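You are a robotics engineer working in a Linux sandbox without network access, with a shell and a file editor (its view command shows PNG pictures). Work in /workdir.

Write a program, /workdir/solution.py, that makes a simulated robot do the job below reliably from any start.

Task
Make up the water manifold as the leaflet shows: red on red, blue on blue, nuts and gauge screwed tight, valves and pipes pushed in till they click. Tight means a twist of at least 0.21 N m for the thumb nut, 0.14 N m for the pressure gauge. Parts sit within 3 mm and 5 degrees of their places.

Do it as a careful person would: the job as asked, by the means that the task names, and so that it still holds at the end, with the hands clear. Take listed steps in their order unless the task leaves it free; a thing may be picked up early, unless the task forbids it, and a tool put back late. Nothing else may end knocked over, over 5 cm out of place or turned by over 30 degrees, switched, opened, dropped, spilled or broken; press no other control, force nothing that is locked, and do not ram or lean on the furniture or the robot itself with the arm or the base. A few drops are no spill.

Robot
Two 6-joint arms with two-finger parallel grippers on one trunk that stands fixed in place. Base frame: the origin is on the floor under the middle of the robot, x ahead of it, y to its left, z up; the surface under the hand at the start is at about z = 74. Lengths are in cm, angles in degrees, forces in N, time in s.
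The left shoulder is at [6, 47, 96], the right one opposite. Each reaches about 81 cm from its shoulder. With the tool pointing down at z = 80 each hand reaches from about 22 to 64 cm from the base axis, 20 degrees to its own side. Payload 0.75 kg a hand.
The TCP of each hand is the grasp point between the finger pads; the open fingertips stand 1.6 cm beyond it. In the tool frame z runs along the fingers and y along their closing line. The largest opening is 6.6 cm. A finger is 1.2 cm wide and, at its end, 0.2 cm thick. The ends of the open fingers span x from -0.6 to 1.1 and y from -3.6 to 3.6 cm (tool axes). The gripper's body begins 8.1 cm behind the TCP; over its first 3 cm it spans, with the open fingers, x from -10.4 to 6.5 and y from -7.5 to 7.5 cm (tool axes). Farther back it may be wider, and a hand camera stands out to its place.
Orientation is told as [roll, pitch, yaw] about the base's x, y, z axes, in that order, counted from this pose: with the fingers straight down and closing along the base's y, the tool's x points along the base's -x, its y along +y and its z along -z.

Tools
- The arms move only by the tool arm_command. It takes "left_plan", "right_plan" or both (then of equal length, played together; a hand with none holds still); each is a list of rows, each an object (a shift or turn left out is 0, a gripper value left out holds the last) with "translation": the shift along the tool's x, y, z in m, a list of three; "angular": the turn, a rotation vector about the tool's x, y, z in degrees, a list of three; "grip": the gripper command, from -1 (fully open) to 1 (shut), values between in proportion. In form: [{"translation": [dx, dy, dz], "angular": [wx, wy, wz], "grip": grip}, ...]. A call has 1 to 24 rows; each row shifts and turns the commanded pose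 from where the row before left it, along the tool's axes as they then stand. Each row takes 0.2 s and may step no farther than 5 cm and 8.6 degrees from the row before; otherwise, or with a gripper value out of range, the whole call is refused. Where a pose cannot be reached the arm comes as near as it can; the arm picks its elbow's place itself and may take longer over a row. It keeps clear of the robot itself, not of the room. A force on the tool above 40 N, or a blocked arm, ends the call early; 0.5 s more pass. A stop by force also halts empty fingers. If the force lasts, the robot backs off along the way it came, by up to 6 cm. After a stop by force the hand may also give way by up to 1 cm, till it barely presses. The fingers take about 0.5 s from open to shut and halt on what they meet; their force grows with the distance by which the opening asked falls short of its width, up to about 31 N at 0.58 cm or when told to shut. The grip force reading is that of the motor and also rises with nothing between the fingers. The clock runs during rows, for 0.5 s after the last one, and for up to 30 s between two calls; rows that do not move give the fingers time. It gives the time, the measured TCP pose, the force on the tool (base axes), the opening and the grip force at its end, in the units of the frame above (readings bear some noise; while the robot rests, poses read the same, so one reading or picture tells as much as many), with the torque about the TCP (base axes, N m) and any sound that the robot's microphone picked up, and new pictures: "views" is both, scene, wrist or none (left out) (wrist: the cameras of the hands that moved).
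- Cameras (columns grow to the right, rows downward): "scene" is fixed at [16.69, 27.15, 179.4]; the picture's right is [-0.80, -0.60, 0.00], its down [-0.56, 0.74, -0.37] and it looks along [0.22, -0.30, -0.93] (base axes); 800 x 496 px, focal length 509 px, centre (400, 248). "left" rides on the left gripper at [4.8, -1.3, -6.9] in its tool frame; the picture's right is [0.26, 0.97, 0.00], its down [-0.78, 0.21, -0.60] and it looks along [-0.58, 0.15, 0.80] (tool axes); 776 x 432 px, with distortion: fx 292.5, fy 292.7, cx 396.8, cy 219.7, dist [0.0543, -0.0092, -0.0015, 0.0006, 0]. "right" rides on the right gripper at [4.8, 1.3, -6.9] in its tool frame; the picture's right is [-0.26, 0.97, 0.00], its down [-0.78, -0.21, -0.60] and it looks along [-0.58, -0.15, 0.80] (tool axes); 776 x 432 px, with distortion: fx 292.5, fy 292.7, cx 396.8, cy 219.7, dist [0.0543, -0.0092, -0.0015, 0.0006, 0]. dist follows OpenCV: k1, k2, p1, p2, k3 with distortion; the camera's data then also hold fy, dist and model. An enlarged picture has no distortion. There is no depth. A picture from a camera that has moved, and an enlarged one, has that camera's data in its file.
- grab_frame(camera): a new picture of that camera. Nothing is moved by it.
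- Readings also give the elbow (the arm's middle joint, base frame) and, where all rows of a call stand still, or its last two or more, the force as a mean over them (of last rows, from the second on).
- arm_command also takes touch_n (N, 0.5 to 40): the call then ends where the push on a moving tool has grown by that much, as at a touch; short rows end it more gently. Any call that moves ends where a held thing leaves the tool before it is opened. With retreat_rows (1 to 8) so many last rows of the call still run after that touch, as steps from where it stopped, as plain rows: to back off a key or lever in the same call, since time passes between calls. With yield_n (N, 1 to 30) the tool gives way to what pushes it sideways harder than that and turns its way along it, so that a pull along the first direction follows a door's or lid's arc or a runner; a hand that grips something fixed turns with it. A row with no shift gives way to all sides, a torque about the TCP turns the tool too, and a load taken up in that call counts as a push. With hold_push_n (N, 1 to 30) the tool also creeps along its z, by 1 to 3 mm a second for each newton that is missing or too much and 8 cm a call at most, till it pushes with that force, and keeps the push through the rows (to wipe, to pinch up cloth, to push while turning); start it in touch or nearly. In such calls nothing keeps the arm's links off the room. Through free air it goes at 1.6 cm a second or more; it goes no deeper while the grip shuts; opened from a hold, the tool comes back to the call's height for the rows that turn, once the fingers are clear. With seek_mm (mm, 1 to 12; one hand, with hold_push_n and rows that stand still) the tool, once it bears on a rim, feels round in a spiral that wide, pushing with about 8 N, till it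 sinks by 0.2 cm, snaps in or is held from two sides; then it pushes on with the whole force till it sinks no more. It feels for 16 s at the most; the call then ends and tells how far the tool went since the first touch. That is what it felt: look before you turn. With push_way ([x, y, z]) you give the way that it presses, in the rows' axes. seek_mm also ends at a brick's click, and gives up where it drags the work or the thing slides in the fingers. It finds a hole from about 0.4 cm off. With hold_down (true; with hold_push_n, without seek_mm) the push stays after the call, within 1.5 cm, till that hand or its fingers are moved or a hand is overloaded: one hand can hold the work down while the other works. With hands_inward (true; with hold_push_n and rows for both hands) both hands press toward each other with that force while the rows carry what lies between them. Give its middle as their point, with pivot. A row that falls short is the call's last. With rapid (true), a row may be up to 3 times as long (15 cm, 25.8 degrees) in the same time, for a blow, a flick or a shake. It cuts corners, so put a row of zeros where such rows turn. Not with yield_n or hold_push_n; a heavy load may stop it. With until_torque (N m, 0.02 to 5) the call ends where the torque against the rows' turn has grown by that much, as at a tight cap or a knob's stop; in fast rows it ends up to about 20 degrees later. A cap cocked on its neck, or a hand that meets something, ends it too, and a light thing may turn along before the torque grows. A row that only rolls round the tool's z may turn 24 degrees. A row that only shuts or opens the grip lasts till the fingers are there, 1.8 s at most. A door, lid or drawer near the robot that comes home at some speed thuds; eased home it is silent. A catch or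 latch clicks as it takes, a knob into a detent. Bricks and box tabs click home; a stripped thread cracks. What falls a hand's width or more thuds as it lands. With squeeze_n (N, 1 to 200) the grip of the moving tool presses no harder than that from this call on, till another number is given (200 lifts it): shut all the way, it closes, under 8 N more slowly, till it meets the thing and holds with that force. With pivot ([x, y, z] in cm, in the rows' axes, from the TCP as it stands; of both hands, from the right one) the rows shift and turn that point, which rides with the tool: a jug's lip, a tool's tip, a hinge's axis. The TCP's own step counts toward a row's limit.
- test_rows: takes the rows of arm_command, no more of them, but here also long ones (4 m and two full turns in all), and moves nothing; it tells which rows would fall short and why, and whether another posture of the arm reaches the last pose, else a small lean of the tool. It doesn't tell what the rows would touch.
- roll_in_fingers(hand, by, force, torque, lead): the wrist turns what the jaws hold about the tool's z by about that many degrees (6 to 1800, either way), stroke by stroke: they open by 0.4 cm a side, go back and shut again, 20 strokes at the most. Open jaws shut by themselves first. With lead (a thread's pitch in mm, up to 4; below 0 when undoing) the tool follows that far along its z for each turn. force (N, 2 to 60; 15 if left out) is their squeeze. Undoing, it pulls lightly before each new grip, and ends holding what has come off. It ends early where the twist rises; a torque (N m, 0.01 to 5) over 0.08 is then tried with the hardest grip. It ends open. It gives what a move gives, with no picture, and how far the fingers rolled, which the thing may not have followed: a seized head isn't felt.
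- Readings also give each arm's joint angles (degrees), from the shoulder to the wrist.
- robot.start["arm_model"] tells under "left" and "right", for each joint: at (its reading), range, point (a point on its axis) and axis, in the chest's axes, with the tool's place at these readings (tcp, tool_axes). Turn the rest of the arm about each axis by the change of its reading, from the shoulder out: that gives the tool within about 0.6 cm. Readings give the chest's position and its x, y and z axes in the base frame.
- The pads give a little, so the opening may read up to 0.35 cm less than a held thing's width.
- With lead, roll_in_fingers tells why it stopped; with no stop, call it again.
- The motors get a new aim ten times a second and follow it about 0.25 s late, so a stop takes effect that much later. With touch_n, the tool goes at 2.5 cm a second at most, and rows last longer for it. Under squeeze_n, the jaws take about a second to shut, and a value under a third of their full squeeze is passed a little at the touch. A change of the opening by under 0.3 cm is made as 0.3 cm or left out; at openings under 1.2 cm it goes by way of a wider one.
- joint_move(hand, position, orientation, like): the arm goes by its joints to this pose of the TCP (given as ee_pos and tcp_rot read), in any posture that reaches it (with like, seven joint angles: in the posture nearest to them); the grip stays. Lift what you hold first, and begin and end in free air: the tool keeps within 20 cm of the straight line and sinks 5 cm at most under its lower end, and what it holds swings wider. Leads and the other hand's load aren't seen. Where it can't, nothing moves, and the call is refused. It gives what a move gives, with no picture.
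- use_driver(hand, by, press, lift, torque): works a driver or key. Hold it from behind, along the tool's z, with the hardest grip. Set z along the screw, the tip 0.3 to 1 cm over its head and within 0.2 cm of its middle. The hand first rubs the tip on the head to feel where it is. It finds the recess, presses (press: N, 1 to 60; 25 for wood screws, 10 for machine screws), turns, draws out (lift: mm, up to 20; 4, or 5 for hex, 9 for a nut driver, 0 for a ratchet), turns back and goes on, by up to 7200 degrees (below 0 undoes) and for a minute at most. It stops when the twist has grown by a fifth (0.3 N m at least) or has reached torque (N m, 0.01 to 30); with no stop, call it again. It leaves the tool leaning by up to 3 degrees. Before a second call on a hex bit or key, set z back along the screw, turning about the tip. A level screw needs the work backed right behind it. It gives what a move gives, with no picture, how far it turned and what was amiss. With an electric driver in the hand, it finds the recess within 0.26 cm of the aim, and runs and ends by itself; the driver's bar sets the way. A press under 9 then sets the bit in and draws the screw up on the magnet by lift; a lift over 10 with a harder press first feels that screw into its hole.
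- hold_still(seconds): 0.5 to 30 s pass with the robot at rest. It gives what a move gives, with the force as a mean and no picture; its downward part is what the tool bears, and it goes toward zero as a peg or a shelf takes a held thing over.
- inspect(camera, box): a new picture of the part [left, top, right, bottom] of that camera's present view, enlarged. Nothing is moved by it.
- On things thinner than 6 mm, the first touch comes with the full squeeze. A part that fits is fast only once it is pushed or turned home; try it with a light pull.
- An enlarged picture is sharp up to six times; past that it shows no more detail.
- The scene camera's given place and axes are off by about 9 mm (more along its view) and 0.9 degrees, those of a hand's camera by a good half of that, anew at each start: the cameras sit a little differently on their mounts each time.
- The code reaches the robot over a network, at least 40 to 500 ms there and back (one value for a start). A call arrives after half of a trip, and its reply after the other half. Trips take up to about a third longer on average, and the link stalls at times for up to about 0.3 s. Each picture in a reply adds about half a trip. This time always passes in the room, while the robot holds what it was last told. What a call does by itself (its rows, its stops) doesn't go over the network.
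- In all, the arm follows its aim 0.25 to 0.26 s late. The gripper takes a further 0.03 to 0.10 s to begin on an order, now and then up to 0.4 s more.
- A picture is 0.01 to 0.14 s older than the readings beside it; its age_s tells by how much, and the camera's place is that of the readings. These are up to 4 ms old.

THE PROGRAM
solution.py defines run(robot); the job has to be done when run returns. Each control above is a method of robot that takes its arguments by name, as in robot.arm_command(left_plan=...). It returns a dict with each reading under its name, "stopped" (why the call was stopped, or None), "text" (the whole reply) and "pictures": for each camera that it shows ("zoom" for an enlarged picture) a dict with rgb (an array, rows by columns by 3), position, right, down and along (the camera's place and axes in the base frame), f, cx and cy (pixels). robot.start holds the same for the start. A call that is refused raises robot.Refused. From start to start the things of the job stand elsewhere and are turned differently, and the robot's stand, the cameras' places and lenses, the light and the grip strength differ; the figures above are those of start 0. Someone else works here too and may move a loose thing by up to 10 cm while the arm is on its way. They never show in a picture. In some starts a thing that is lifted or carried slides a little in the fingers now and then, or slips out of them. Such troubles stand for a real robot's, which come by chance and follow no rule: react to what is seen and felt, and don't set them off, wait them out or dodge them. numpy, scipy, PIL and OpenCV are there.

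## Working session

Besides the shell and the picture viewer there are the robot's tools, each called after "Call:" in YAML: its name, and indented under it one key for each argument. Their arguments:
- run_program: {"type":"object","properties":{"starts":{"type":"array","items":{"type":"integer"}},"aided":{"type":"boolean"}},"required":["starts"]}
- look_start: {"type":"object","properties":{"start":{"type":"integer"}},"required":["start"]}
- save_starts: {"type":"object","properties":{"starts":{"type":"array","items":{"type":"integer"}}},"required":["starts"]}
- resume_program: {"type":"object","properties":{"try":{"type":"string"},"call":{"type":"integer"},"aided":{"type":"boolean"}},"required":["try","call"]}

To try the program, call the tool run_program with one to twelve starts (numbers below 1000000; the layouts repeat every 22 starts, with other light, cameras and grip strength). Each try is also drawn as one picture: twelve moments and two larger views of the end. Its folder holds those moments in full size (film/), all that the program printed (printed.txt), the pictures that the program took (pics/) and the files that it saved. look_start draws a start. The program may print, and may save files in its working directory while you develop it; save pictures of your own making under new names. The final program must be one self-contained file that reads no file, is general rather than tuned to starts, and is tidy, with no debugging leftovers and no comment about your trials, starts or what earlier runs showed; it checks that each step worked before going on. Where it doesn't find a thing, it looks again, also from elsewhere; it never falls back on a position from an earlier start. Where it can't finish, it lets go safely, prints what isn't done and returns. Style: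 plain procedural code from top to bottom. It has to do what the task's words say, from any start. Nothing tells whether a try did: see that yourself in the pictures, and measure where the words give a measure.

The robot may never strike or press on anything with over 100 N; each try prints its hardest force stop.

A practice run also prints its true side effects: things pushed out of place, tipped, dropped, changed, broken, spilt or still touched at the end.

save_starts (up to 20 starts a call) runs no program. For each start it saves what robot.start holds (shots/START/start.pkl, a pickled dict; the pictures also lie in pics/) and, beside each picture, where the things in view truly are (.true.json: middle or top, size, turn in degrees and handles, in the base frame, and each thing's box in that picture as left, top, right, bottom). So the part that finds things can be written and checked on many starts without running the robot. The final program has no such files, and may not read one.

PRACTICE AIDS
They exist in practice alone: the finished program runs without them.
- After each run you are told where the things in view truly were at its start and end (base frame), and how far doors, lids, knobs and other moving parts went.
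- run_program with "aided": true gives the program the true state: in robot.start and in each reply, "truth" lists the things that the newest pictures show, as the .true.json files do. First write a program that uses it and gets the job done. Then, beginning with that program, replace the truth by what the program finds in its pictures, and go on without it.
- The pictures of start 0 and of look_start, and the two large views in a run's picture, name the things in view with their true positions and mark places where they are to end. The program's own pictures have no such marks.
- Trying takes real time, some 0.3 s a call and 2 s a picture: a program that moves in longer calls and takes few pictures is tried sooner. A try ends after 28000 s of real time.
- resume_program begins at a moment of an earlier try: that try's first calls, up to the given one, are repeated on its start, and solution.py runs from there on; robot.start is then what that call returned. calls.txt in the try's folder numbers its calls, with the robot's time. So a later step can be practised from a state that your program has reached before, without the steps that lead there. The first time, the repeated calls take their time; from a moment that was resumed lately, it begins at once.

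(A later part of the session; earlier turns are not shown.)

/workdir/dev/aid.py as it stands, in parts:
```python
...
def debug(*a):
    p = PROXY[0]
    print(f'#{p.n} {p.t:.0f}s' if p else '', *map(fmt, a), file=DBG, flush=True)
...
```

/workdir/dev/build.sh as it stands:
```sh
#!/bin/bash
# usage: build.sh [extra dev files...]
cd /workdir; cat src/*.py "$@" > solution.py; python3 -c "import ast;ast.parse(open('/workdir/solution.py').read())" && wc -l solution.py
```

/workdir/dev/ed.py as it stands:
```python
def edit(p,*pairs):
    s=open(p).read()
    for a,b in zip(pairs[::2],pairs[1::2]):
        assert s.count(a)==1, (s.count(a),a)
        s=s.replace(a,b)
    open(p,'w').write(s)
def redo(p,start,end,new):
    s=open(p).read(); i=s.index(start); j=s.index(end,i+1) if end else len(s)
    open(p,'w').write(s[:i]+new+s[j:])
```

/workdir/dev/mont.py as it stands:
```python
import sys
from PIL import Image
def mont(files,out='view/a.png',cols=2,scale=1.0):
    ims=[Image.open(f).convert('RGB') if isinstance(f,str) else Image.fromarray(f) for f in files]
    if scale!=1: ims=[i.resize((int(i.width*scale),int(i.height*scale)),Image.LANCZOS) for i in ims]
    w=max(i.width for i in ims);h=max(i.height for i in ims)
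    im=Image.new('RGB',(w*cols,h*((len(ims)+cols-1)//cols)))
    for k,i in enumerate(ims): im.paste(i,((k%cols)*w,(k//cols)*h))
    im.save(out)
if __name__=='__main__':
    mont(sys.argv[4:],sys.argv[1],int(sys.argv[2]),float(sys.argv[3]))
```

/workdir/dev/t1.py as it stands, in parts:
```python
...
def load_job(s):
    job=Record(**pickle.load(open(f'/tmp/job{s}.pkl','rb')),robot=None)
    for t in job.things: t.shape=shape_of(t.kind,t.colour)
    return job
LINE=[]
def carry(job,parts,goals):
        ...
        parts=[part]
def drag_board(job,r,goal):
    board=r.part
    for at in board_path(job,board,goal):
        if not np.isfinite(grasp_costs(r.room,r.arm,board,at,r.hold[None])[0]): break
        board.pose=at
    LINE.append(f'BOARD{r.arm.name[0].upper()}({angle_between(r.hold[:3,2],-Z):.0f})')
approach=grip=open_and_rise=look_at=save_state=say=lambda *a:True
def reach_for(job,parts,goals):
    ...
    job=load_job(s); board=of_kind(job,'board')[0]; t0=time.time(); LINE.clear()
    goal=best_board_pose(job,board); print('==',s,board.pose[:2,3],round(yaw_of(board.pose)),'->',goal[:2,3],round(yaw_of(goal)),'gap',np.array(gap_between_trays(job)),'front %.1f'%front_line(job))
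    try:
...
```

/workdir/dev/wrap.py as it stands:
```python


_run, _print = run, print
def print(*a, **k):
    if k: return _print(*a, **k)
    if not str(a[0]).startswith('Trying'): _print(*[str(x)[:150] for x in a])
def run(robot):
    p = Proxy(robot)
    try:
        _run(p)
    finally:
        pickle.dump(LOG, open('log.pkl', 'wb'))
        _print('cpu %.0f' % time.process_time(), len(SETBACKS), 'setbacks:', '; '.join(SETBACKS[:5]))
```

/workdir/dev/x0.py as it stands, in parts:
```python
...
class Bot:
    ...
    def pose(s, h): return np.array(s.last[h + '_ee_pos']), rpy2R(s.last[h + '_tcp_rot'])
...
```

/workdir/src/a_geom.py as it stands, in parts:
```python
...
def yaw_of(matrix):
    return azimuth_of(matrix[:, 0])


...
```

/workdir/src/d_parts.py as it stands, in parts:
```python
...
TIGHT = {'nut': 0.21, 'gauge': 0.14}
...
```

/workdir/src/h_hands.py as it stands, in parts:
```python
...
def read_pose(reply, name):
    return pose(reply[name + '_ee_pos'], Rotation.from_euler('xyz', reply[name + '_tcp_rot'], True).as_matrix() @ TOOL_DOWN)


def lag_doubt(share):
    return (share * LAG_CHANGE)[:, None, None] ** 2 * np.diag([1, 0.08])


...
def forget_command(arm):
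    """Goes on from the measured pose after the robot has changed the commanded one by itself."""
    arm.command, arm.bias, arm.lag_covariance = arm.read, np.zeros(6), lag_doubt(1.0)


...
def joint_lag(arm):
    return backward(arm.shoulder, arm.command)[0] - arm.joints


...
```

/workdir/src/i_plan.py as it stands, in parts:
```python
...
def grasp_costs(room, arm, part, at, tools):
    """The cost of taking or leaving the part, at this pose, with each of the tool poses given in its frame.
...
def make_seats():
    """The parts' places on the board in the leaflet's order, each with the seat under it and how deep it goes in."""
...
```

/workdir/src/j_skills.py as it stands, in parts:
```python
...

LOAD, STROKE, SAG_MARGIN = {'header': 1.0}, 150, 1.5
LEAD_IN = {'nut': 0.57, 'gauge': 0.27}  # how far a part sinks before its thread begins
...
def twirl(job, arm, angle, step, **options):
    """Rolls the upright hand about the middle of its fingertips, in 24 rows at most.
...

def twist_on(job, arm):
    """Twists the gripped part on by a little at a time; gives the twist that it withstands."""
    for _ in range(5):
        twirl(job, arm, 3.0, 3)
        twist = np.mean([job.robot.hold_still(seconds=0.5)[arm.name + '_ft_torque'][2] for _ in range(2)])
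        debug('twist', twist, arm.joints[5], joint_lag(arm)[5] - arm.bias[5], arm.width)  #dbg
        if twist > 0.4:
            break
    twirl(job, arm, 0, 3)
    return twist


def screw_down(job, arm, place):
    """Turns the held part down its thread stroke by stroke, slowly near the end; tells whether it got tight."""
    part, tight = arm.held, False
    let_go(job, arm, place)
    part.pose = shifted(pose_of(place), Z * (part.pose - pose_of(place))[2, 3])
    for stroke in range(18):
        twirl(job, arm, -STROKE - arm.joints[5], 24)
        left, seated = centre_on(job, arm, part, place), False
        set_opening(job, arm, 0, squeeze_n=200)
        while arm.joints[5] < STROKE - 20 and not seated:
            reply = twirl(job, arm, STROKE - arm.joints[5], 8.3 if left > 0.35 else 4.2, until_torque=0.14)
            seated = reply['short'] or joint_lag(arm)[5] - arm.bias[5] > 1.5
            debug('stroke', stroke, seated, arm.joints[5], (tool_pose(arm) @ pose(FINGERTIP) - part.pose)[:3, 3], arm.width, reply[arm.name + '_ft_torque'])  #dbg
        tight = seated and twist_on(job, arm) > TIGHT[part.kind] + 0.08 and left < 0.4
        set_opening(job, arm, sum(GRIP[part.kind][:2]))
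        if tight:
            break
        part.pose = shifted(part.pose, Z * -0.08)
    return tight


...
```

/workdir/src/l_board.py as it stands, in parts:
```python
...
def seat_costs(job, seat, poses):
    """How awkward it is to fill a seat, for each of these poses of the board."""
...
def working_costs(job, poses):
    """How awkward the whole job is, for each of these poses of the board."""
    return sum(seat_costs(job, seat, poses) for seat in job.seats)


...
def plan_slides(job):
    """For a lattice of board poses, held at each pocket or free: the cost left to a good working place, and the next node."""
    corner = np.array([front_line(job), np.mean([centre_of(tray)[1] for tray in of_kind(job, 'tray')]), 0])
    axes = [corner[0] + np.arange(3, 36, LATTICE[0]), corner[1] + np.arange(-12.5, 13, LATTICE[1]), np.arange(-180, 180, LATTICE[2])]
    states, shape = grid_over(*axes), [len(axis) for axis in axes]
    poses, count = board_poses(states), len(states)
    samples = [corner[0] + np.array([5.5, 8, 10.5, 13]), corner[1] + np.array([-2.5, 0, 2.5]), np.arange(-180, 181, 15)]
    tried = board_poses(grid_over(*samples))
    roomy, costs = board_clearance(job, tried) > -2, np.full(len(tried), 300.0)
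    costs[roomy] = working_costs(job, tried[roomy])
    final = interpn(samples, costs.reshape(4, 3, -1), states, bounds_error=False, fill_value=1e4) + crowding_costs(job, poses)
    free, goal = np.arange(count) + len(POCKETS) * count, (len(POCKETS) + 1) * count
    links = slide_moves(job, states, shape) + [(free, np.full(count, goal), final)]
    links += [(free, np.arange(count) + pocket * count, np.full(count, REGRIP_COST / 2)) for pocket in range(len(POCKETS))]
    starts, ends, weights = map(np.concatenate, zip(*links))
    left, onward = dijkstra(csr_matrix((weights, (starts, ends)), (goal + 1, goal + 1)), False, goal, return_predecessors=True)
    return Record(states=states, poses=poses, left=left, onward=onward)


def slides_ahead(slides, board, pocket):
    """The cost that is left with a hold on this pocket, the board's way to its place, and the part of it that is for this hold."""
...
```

```bash
cd /workdir && grep -v -E " lag | look |focus|held|settle|False" runs/024_start30/debug.txt | cut -c1-130 | sed -n '/#473/,$p' | head -90; python3 - <<'EOF'
import pickle,numpy as np
L=pickle.load(open('runs/024_start30/log.pkl','rb'))
print([ (i+233,r['right_ft_torque'][2]) for i,(n,k,r) in enumerate(L) if 340<i+233<378 ])
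print([r['text'] for n,k,r in L if n=='hold_still'][0][:900])
print([r.get('stopped') for n,k,r in L if r.get('stopped')][0])
EOF
```

```text
#473 896s == arm_command stopped: stopped in row 24 (left hand): the torque grew by the amount asked; the commanded pose is now th
#473 896s stroke 7 True -53.78 [-0.21  0.06  0.66] 3.07 [-0.26, -0.26, -0.29]
#476 900s twist 0.33 -53.55 2.77 3.07
#479 903s twist 0.28 -52.99 2.44 3.07
#482 906s twist 0.28 -52.61 2.62 3.07
#485 910s twist 0.30 -51.99 2.38 3.07
#488 913s twist 0.27 -51.61 2.62 3.07
#492 918s centring, left 0.14 [ 0.04 -0.    0.06 -0.13  0.55  0.  ]
#494 921s == arm_command stopped: stopped in row 3 (left hand): the torque grew by the amount asked; the commanded pose is now the
#494 921s stroke 8 True -150.72 [ 0.   -0.01  0.68] 2.94 [-0.18, -0.38, -0.09]
#497 924s twist 0.40 -150.34 2.63 2.92
#500 928s twist 0.38 -149.52 2.17 2.94
#503 931s twist 0.35 -148.71 2.20 2.94
#506 934s twist 0.34 -147.89 2.17 2.94
#509 938s twist 0.35 -147.14 2.26 2.94
#513 942s == put nut True [-0.04 -0.02  0.13 -0.08 -0.05  0.  ]
#513 942s == route gauge right 14.99 [ 58.09 -17.57  75.4 ] lean 20.25
#527 973s gripped 4.85 [ 0.02  0.07  0.02  0.1  -0.02  0.05]
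#532 988s aim 0.74
#535 992s aim 0.17
#536 993s aim 0.39
#538 996s aim 0.02
#539 998s lower to 0.00 at 0.62 [-0.    0.1   0.62  0.25 -0.    0.4 ] [-0.11  2.14  0.68  0.12 -1.06  0.02]
#540 999s sunk 0.19
#544 1005s == rested gauge [-0.12  0.04  0.74  0.26  0.3   0.05]
#544 1005s == route gauge right 0.29 [33.93 -6.73 81.21] lean 0.14
#552 1018s gripped 4.83 [-0.02 -0.05 -0.06 -0.16 -0.08 -0.04]
#555 1023s centring, left 0.56 [-0.11  0.33 -0.12  0.47 -0.04  0.  ]
#562 1041s centring, left 0.44 [-0.17  0.19  0.1  -0.02 -0.17 -0.  ]
#569 1062s centring, left 0.35 [-0.12  0.24  0.01  0.46 -0.39  0.  ]
#572 1068s == arm_command stopped: stopped in row 6 (right hand): the torque grew by the amount asked; the commanded pose is now t
#572 1068s stroke 2 True -128.07 [-0.01 -0.02  2.37] 4.85 [-0.5, 0.38, -0.06]
#575 1071s twist 0.13 -125.90 0.82 4.85
#578 1074s twist 0.14 -123.78 0.88 4.85
#581 1078s twist 0.14 -121.76 0.98 4.85
#584 1081s twist 0.12 -119.79 1.03 4.85
#587 1084s twist 0.14 -117.91 1.12 4.85
#591 1088s centring, left 0.32 [-0.03  0.06  0.02  0.02 -0.02  0.  ]
#598 1117s centring, left 0.23 [-0.26  0.25  0.07 -0.01 -0.31 -0.  ]
#601 1124s == arm_command stopped: stopped in row 8 (right hand): the torque grew by the amount asked; the commanded pose is now t
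#601 1124s stroke 4 True -124.82 [ 0.03 -0.02  2.42] 4.83 [-0.62, 0.11, 0.01]
#604 1128s twist 0.14 -122.46 0.64 4.83
#607 1131s twist 0.14 -120.03 0.57 4.83
#610 1134s twist 0.15 -117.61 0.58 4.83
#613 1138s twist 0.15 -115.20 0.60 4.83
#616 1141s twist 0.11 -112.79 0.58 4.83
#620 1145s centring, left 0.20 [-0.04  0.1   0.07  0.36  0.09  0.  ]
#627 1174s centring, left 0.11 [-0.18  0.23  0.11  0.62 -0.24  0.  ]
#632 1189s == arm_command stopped: stopped in row 18 (right hand): the torque grew by the amount asked; the commanded pose is now 
#632 1189s stroke 6 True 14.88 [-0.11  0.01  2.39] 4.85 [-0.24, 0.33, -0.27]
#635 1192s twist 0.43 14.96 2.92 4.85
#639 1197s == put gauge True [ 0.02 -0.16  0.18 -0.52 -0.22 -0.07]
[(341, -0.28), (342, 0.29), (343, 0.25), (344, 0.15), (345, 0.25), (346, 0.23), (347, 0.19), (348, 0.32), (349, 0.29), (350, 0.29), (351, 0.28), (352, 0.24), (353, 0.23), (354, 0.26), (355, 0.26), (356, 0.2), (357, -0.28), (358, -0.03), (359, -0.01), (360, -0.02), (361, 0.15), (362, -0.28), (363, 0.42), (364, 0.35), (365, 0.41), (366, 0.4), (367, 0.32), (368, 0.28), (369, 0.25), (370, 0.23), (371, 0.3), (372, 0.36), (373, 0.34), (374, 0.32), (375, 0.24), (376, 0.23), (377, 0.22)]
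time_s: 586.9
left_ee_pos: [14.33, 61.56, 101.39]
left_tcp_rot: [2.3, 1.9, 59.5]
left_force: [-1.0, 1.7, 0.0]
left_mean force: [-0.83, 1.51, 0.64]
left_ft_torque: [-0.05, -0.05, -0.02]
left_gripper_width: 3.82
left_grasp_force: 0.0
left_joint angles: [-57.6, -35.2, 0.0, 130.2, -2.2, 87.0, 1.9]
left_elbow: [-0.69, 36.49, 123.89]
right_ee_pos: [40.09, -9.74, 83.85]
right_tcp_rot: [-1.8, -3.1, 138.0]
right_force: [8.1, 7.5, 3.0]
right_mean force: [7.37, 7.57, 3.19]
right_ft_torque: [-0.56, 0.49, 0.09]
right_gripper_width: 3.07
right_grasp_force: 33.2
right_joint angles: [46.3, 36.7, 0.0, 78.3, 3.4, 63.3, -93.1]
right_elbow: [21.71, -30.6, 116.51]
chest position: [-0.0, -0.02, 96.0]
chest axes: [[1.0, 0.0, 0.0], [0.0, 1.0, 0.0], [0.0, 0.0, 1.0]]
stopped in row 14 (right hand): the torque grew by the amount asked; the commanded pose is now the measured one
```

```bash
cd /workdir && cat > /tmp/q1.py <<'EOF'
exec(open('/workdir/dev/lib2.py').read())
import re
L=pickle.load(open('runs/024_start30/log.pkl','rb'))
rows=[]
for l in open('runs/024_start30/debug.txt'):
    m=re.match(r'#(\d+) \S+ twist (\S+) (\S+) (\S+)',l)
    if m:
        n=int(m.group(1)); side='left' if 390<n<513 else 'right'
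        ts=[-np.dot(L[i-233][2][side+'_ft_torque'],read_pose(L[i-233][2],side)[:3,2]) for i in (n-2,n-1,n)]
        js=[L[i-233][2][side+'_joint angles'][6] for i in (n-2,n-1,n)]
        rows.append((n,float(m.group(4)),np.mean(ts))); 
        print(n,m.group(4),np.round(ts,2),js) if len(rows)%2 else 0
r=np.array(rows); print(np.polyfit(r[:,1],r[:,2],1).round(3).tolist())
EOF
python3 /tmp/q1.py
```

```text
300 0.83 [0.08 0.05 0.05] [-93.3, -93.1, -93.1]
306 0.73 [0.11 0.14 0.11] [-88.7, -88.7, -88.7]
312 1.04 [0.11 0.15 0.07] [-84.6, -84.3, -84.2]
324 1.53 [0.22 0.17 0.14] [-134.9, -134.7, -134.6]
330 1.63 [0.24 0.2  0.22] [-132.6, -132.4, -132.3]
344 2.52 [0.31 0.27 0.17] [-142.1, -141.8, -141.7]
350 2.59 [0.32 0.29 0.29] [-141.3, -141.1, -140.9]
356 2.30 [0.24 0.23 0.17] [-140.1, -139.9, -139.8]
368 2.52 [0.38 0.3  0.26] [-148.5, -148.3, -148.1]
374 2.70 [0.33 0.32 0.3 ] [-147.7, -147.4, -147.3]
386 2.42 [0.48 0.43 0.36] [-149.7, -149.4, -149.2]
479 2.44 [0.37 0.33 0.25] [53.0, 52.8, 52.7]
485 2.38 [0.36 0.34 0.27] [52.0, 51.8, 51.7]
497 2.63 [0.51 0.46 0.38] [150.3, 149.9, 149.7]
503 2.20 [0.5  0.37 0.37] [148.7, 148.3, 148.1]
509 2.26 [0.53 0.37 0.36] [147.1, 146.8, 146.6]
578 0.88 [0.08 0.1  0.1 ] [-123.8, -123.8, -123.8]
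584 1.03 [0.12 0.06 0.1 ] [-119.8, -119.8, -119.8]
604 0.64 [0.09 0.1  0.11] [-122.5, -122.5, -122.5]
610 0.58 [0.12 0.12 0.1 ] [-117.7, -117.6, -117.6]
616 0.58 [0.12 0.06 0.08] [-112.8, -112.8, -112.7]
[0.129, 0.001]
```

```bash
cd /workdir && python3 - <<'EOF'
import sys; sys.path.insert(0,'/workdir/dev')
from ed import *
import os; os.chdir('/workdir/src')
redo('j_skills.py','def twist_on(','def screw_down(','''def tighten(job, arm, wanted):
    """Twists the gripped part on, a little harder each time; tells whether it withstood the wanted twist twice."""
    angle, twists = 2.5, []
    while len(twists) < 7 and sum(twist > wanted for twist in twists) < 2:
        reply = twirl(job, arm, angle, 5)
        twists.append(-np.dot(reply[arm.name + '_ft_torque'], arm.read[:3, 2]))
        angle += 0.5 * (twists[-1] < wanted + 0.04)
        debug('twist', twists[-1], arm.joints[5], joint_lag(arm)[5] - arm.bias[5], arm.width)  #dbg
    return sum(twist > wanted for twist in twists) == 2


''')
edit('j_skills.py','''until_torque=0.14)''','''until_torque=0.18)''',
'''        tight = seated and twist_on(job, arm) > TIGHT[part.kind] + 0.08 and left < 0.4''',
'''        tight = seated and tighten(job, arm, TIGHT[part.kind] + TWIST_MARGIN) and left < 0.45''',
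'''LOAD, STROKE, SAG_MARGIN = {'header': 1.0}, 150, 1.5''','''LOAD, STROKE, SAG_MARGIN, TWIST_MARGIN = {'header': 1.0}, 150, 1.5, 0.13''',
'''            seated = reply['short'] or joint_lag(arm)[5] - arm.bias[5] > 1.5''','''            seated = reply['short'] or twist_in(arm, reply) > 0.25''',
'''        reply = twirl(job, arm, angle, 5)
        twists.append(-np.dot(reply[arm.name + '_ft_torque'], arm.read[:3, 2]))
''','''        twists.append(twist_in(arm, twirl(job, arm, angle, 5)))
''',
'''def tighten(''','''def twist_in(arm, reply):
    return -np.dot(reply[arm.name + '_ft_torque'], arm.read[:3, 2])


def tighten(''')
edit('h_hands.py','''arm.read, np.zeros(6), lag_doubt(1.0)''','''arm.read, np.zeros(6), lag_doubt(1.0) + np.diag([0.3, 0])''')
EOF
python3 - <<'EOF'
s=open('/workdir/dev/t1.py').read()
i=s.index('def drag_board'); j=s.index('approach=grip')
s=s[:i]+'''def drag_board(job,slides,r):
    board=r.part
    for at in slides_ahead(slides,board,r.pocket)[2]:
        if not np.isfinite(grasp_costs(r.room,r.arm,board,at,r.hold[None])[0]): break
        board.pose=at
    LINE.append(f'BOARD{r.arm.name[0].upper()}({board.pose[0,3]:.0f},{board.pose[1,3]:.0f},{yaw_of(board.pose):.0f})')
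'''+s[j:]
i=s.index("    goal=best_board_pose"); j=s.index("    try:")
s=s[:i]+"    print('==',s)\n"+s[j:]
s=s.replace("    return job\n","    for a in job.arms: a.failures,a.target=[],None\n    job.seats=make_seats()\n    return job\n")
open('/workdir/dev/t1.py','w').write(s)
s=open('/workdir/dev/t0.py').read().replace("    return job\n","    for a in job.arms: a.failures,a.target=[],None\n    job.seats=make_seats()\n    return job\n"); open('/workdir/dev/t0.py','w').write(s)
EOF
(timeout 550 python3 dev/t1.py 23 24 25 26 27 > /tmp/o1 2>&1 &  timeout 550 python3 dev/t1.py 28 29 30 31 32 > /tmp/o2 2>&1; wait); cat /tmp/o1 /tmp/o2
```

```text
== 23
bvR37(15,14)>flat bvR6(50,40)>hole ErvL45(2,90)>hole EbvR48(4,1)>flat bvR7(40,50)>hole ErvL49(14,14)>flat rvL7(40,50)>hole EbvR53(10,16)>flat bvR7(50,40)>hole BOARDL(45,5,20) BOARDL(40,8,45) rhL1(10,10) bhR8(30,30) baL3(20,20) baR3(10,10) nuL1(0,0) nuR15(10,10) regripR1 gaR15(20,20) regripL0 rvL1(20,20) rvL1(20,20) rvL1(20,20) bvR7(30,30) bvR38(0,0)>hole bvL24(60,60) bvL8(40,40) rpL1(20,20) rpL1(20,20) rpL2(20,20) bpR3(30,30) bpR20(0,0)>hole bpL5(40,40) bpL15(60,60) 146s
== 24
rvL16(42,50)>hole BOARDL(45,2,-70) BOARDR(35,2,-105) bhR1(20,20) rhL0(0,0) baL3(0,0) baR2(10,10) nuL1(0,0) nuR3(0,0) gaR17(40,40) regripL0 bvR3(20,20) bvR1(10,10) rvL1(0,0) bvR1(0,0) rvL1(0,0) rvL1(10,10) bpR2(30,30) bpR1(20,20) rpL1(10,10) bpR1(0,0) rpL1(0,0) rpL2(20,20) 45s
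== 25
EbvL51(1,1)>flat bvL10(40,50)>hole BOARDL(41,15,-70) BOARDL(33,12,-95) bhR4(31,31) rhL0(0,0) baR6(10,10) baL2(20,20) nuR15(20,20) regripR1 nuL1(0,0) gaR61(50,50)>flat gaL7(0,0) bvR2(20,20) bvL2(19,20) rvL1(10,10) bvR17(10,10)>hole bvL2(20,20) rvL1(0,0) rvL1(0,0) bpR2(20,20) bpR5(40,40) rpL1(20,20) bpR18(0,0)>hole bpL3(20,20) rpL1(0,0) rpL1(0,0) 58s
== 26
bvL6(33,40)>hole BOARDL(49,16,25) BOARDL(34,16,90) rhL0(0,0) bhR9(30,30) baR4(20,20) baL2(20,20) nuR16(30,30) regripL1 nuL1(0,0) gaR19(40,40) regripL0 rvL1(0,0) rvL1(0,0) bvL1(20,20) rvL1(10,10) bvL7(29,30) bvL3(29,30) rpL1(0,0) rpL1(0,0) bpR3(40,40) rpL1(10,10) bpR16(0,0)>hole bpL1(20,20) bpL4(40,40) 49s
== 27
rvL47(32,31)>flat rvL17(60,30)>hole BOARDR(41,-6,-115) BOARDL(34,-3,-90) bhR0(10,10) rhL0(10,10) baL2(10,10) baR2(10,10) nuL15(10,10) regripL1 nuR1(0,0) gaR16(30,30) regripL0 bvR1(20,20) bvR1(0,0) rvL1(0,0) bvR1(1,0) rvL2(20,20) rvL5(20,20) bpR1(20,20) bpR1(10,10) rpL1(10,10) bpR1(0,0) rpL2(20,20) rpL6(30,30) 42s
== 28
rvL18(16,75)>hole rvL34(8,4)>flat rvL6(50,40)>hole BOARDL(50,9,-150) BOARDL(39,9,-95) bhR5(31,31) rhL0(0,0) baR6(10,10) baL2(20,20) nuR16(30,30) regripR1 nuL15(20,20) regripL1 gaR78(40,40)>flat gaL20(30,30) regripL0 bvR2(20,20) bvR7(30,30) rvL1(10,10) bvL7(40,40) rvL1(0,0) rvL1(0,0) bpR2(30,30) bpR5(40,40) rpL1(10,10) bpR21(0,0)>hole bpL6(40,40) rpL1(0,0) rpL1(0,0) 66s
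== 29
bvR33(15,16)>flat bvR7(50,40)>hole BOARDR(37,3,-120) bhR3(30,30) rhL0(0,0) baL2(10,10) baR2(20,20) nuL2(0,0) nuR1(0,0) gaR18(40,40) regripL8 bvR3(30,30) bvR2(20,20) rvL1(0,0) bvR1(0,0) rvL1(10,10) rvL1(1,0) bpR2(30,30) bpR1(20,20) rpL1(0,0) bpR1(0,0) rpL1(10,10) rpL1(0,0) 46s
== 30
BOARDL(37,4,110) rhL0(10,10) bhR0(10,10) baR2(10,10) baL2(10,10) nuR4(0,0) nuL2(0,0) gaR15(20,20) regripR0 rvL1(20,20) bvR1(10,10) rvL1(1,0) bvR1(21,20) rvL1(1,0) bvR3(30,30) rpL1(20,20) bpR1(10,10) rpL1(10,10) bpR2(21,20) rpL1(0,0) bpR4(30,30) 42s
== 31
rvL8(31,60)>hole bvR13(30,60)>hole BOARDR(38,7,-120) bhR3(20,20) rhL0(0,0) baR2(10,10) baL2(10,10) nuR2(0,0) nuL5(0,0) gaR27(50,50) regripL2 bvR2(30,30) bvL11(39,40) bvR1(10,10) rvL1(0,0) rvL1(0,0) rvL1(0,0) bpR2(30,30) bpR22(0,0)>hole bpL7(40,40) bpR1(10,10) rpL1(10,10) rpL1(0,0) rpL1(0,0) 57s
== 32
ErvL50(14,14)>flat rvL7(31,60)>hole EbvR50(13,16)>flat bvR8(50,40)>hole BOARDL(41,-4,-70) BOARDR(33,-4,-95) bhR0(0,0) rhL0(10,10) baL2(10,10) baR2(10,10) nuL2(0,0) nuR1(0,0) gaR16(30,30) regripL1 bvR1(20,20) rvL1(0,0) bvR1(0,0) bvR1(0,0) rvL2(20,20) rvL3(30,30) bpR1(20,20) rpL1(10,10) bpR1(10,10) bpR1(0,0) rpL2(20,20) rpL6(50,50) 58s
```

```bash
cd /workdir && python3 - <<'EOF'
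import sys; sys.path.insert(0,'/workdir/dev')
from ed import *
edit('/workdir/src/l_board.py','    return sum(seat_costs(','    return 1.5 * sum(seat_costs(','np.full(len(tried), 300.0)','np.full(len(tried), 400.0)')
EOF
dev/build.sh dev/aid.py dev/wrap.py; rm -rf /tmp/src_025; cp -r src /tmp/src_025
```

```text
2475 solution.py
```

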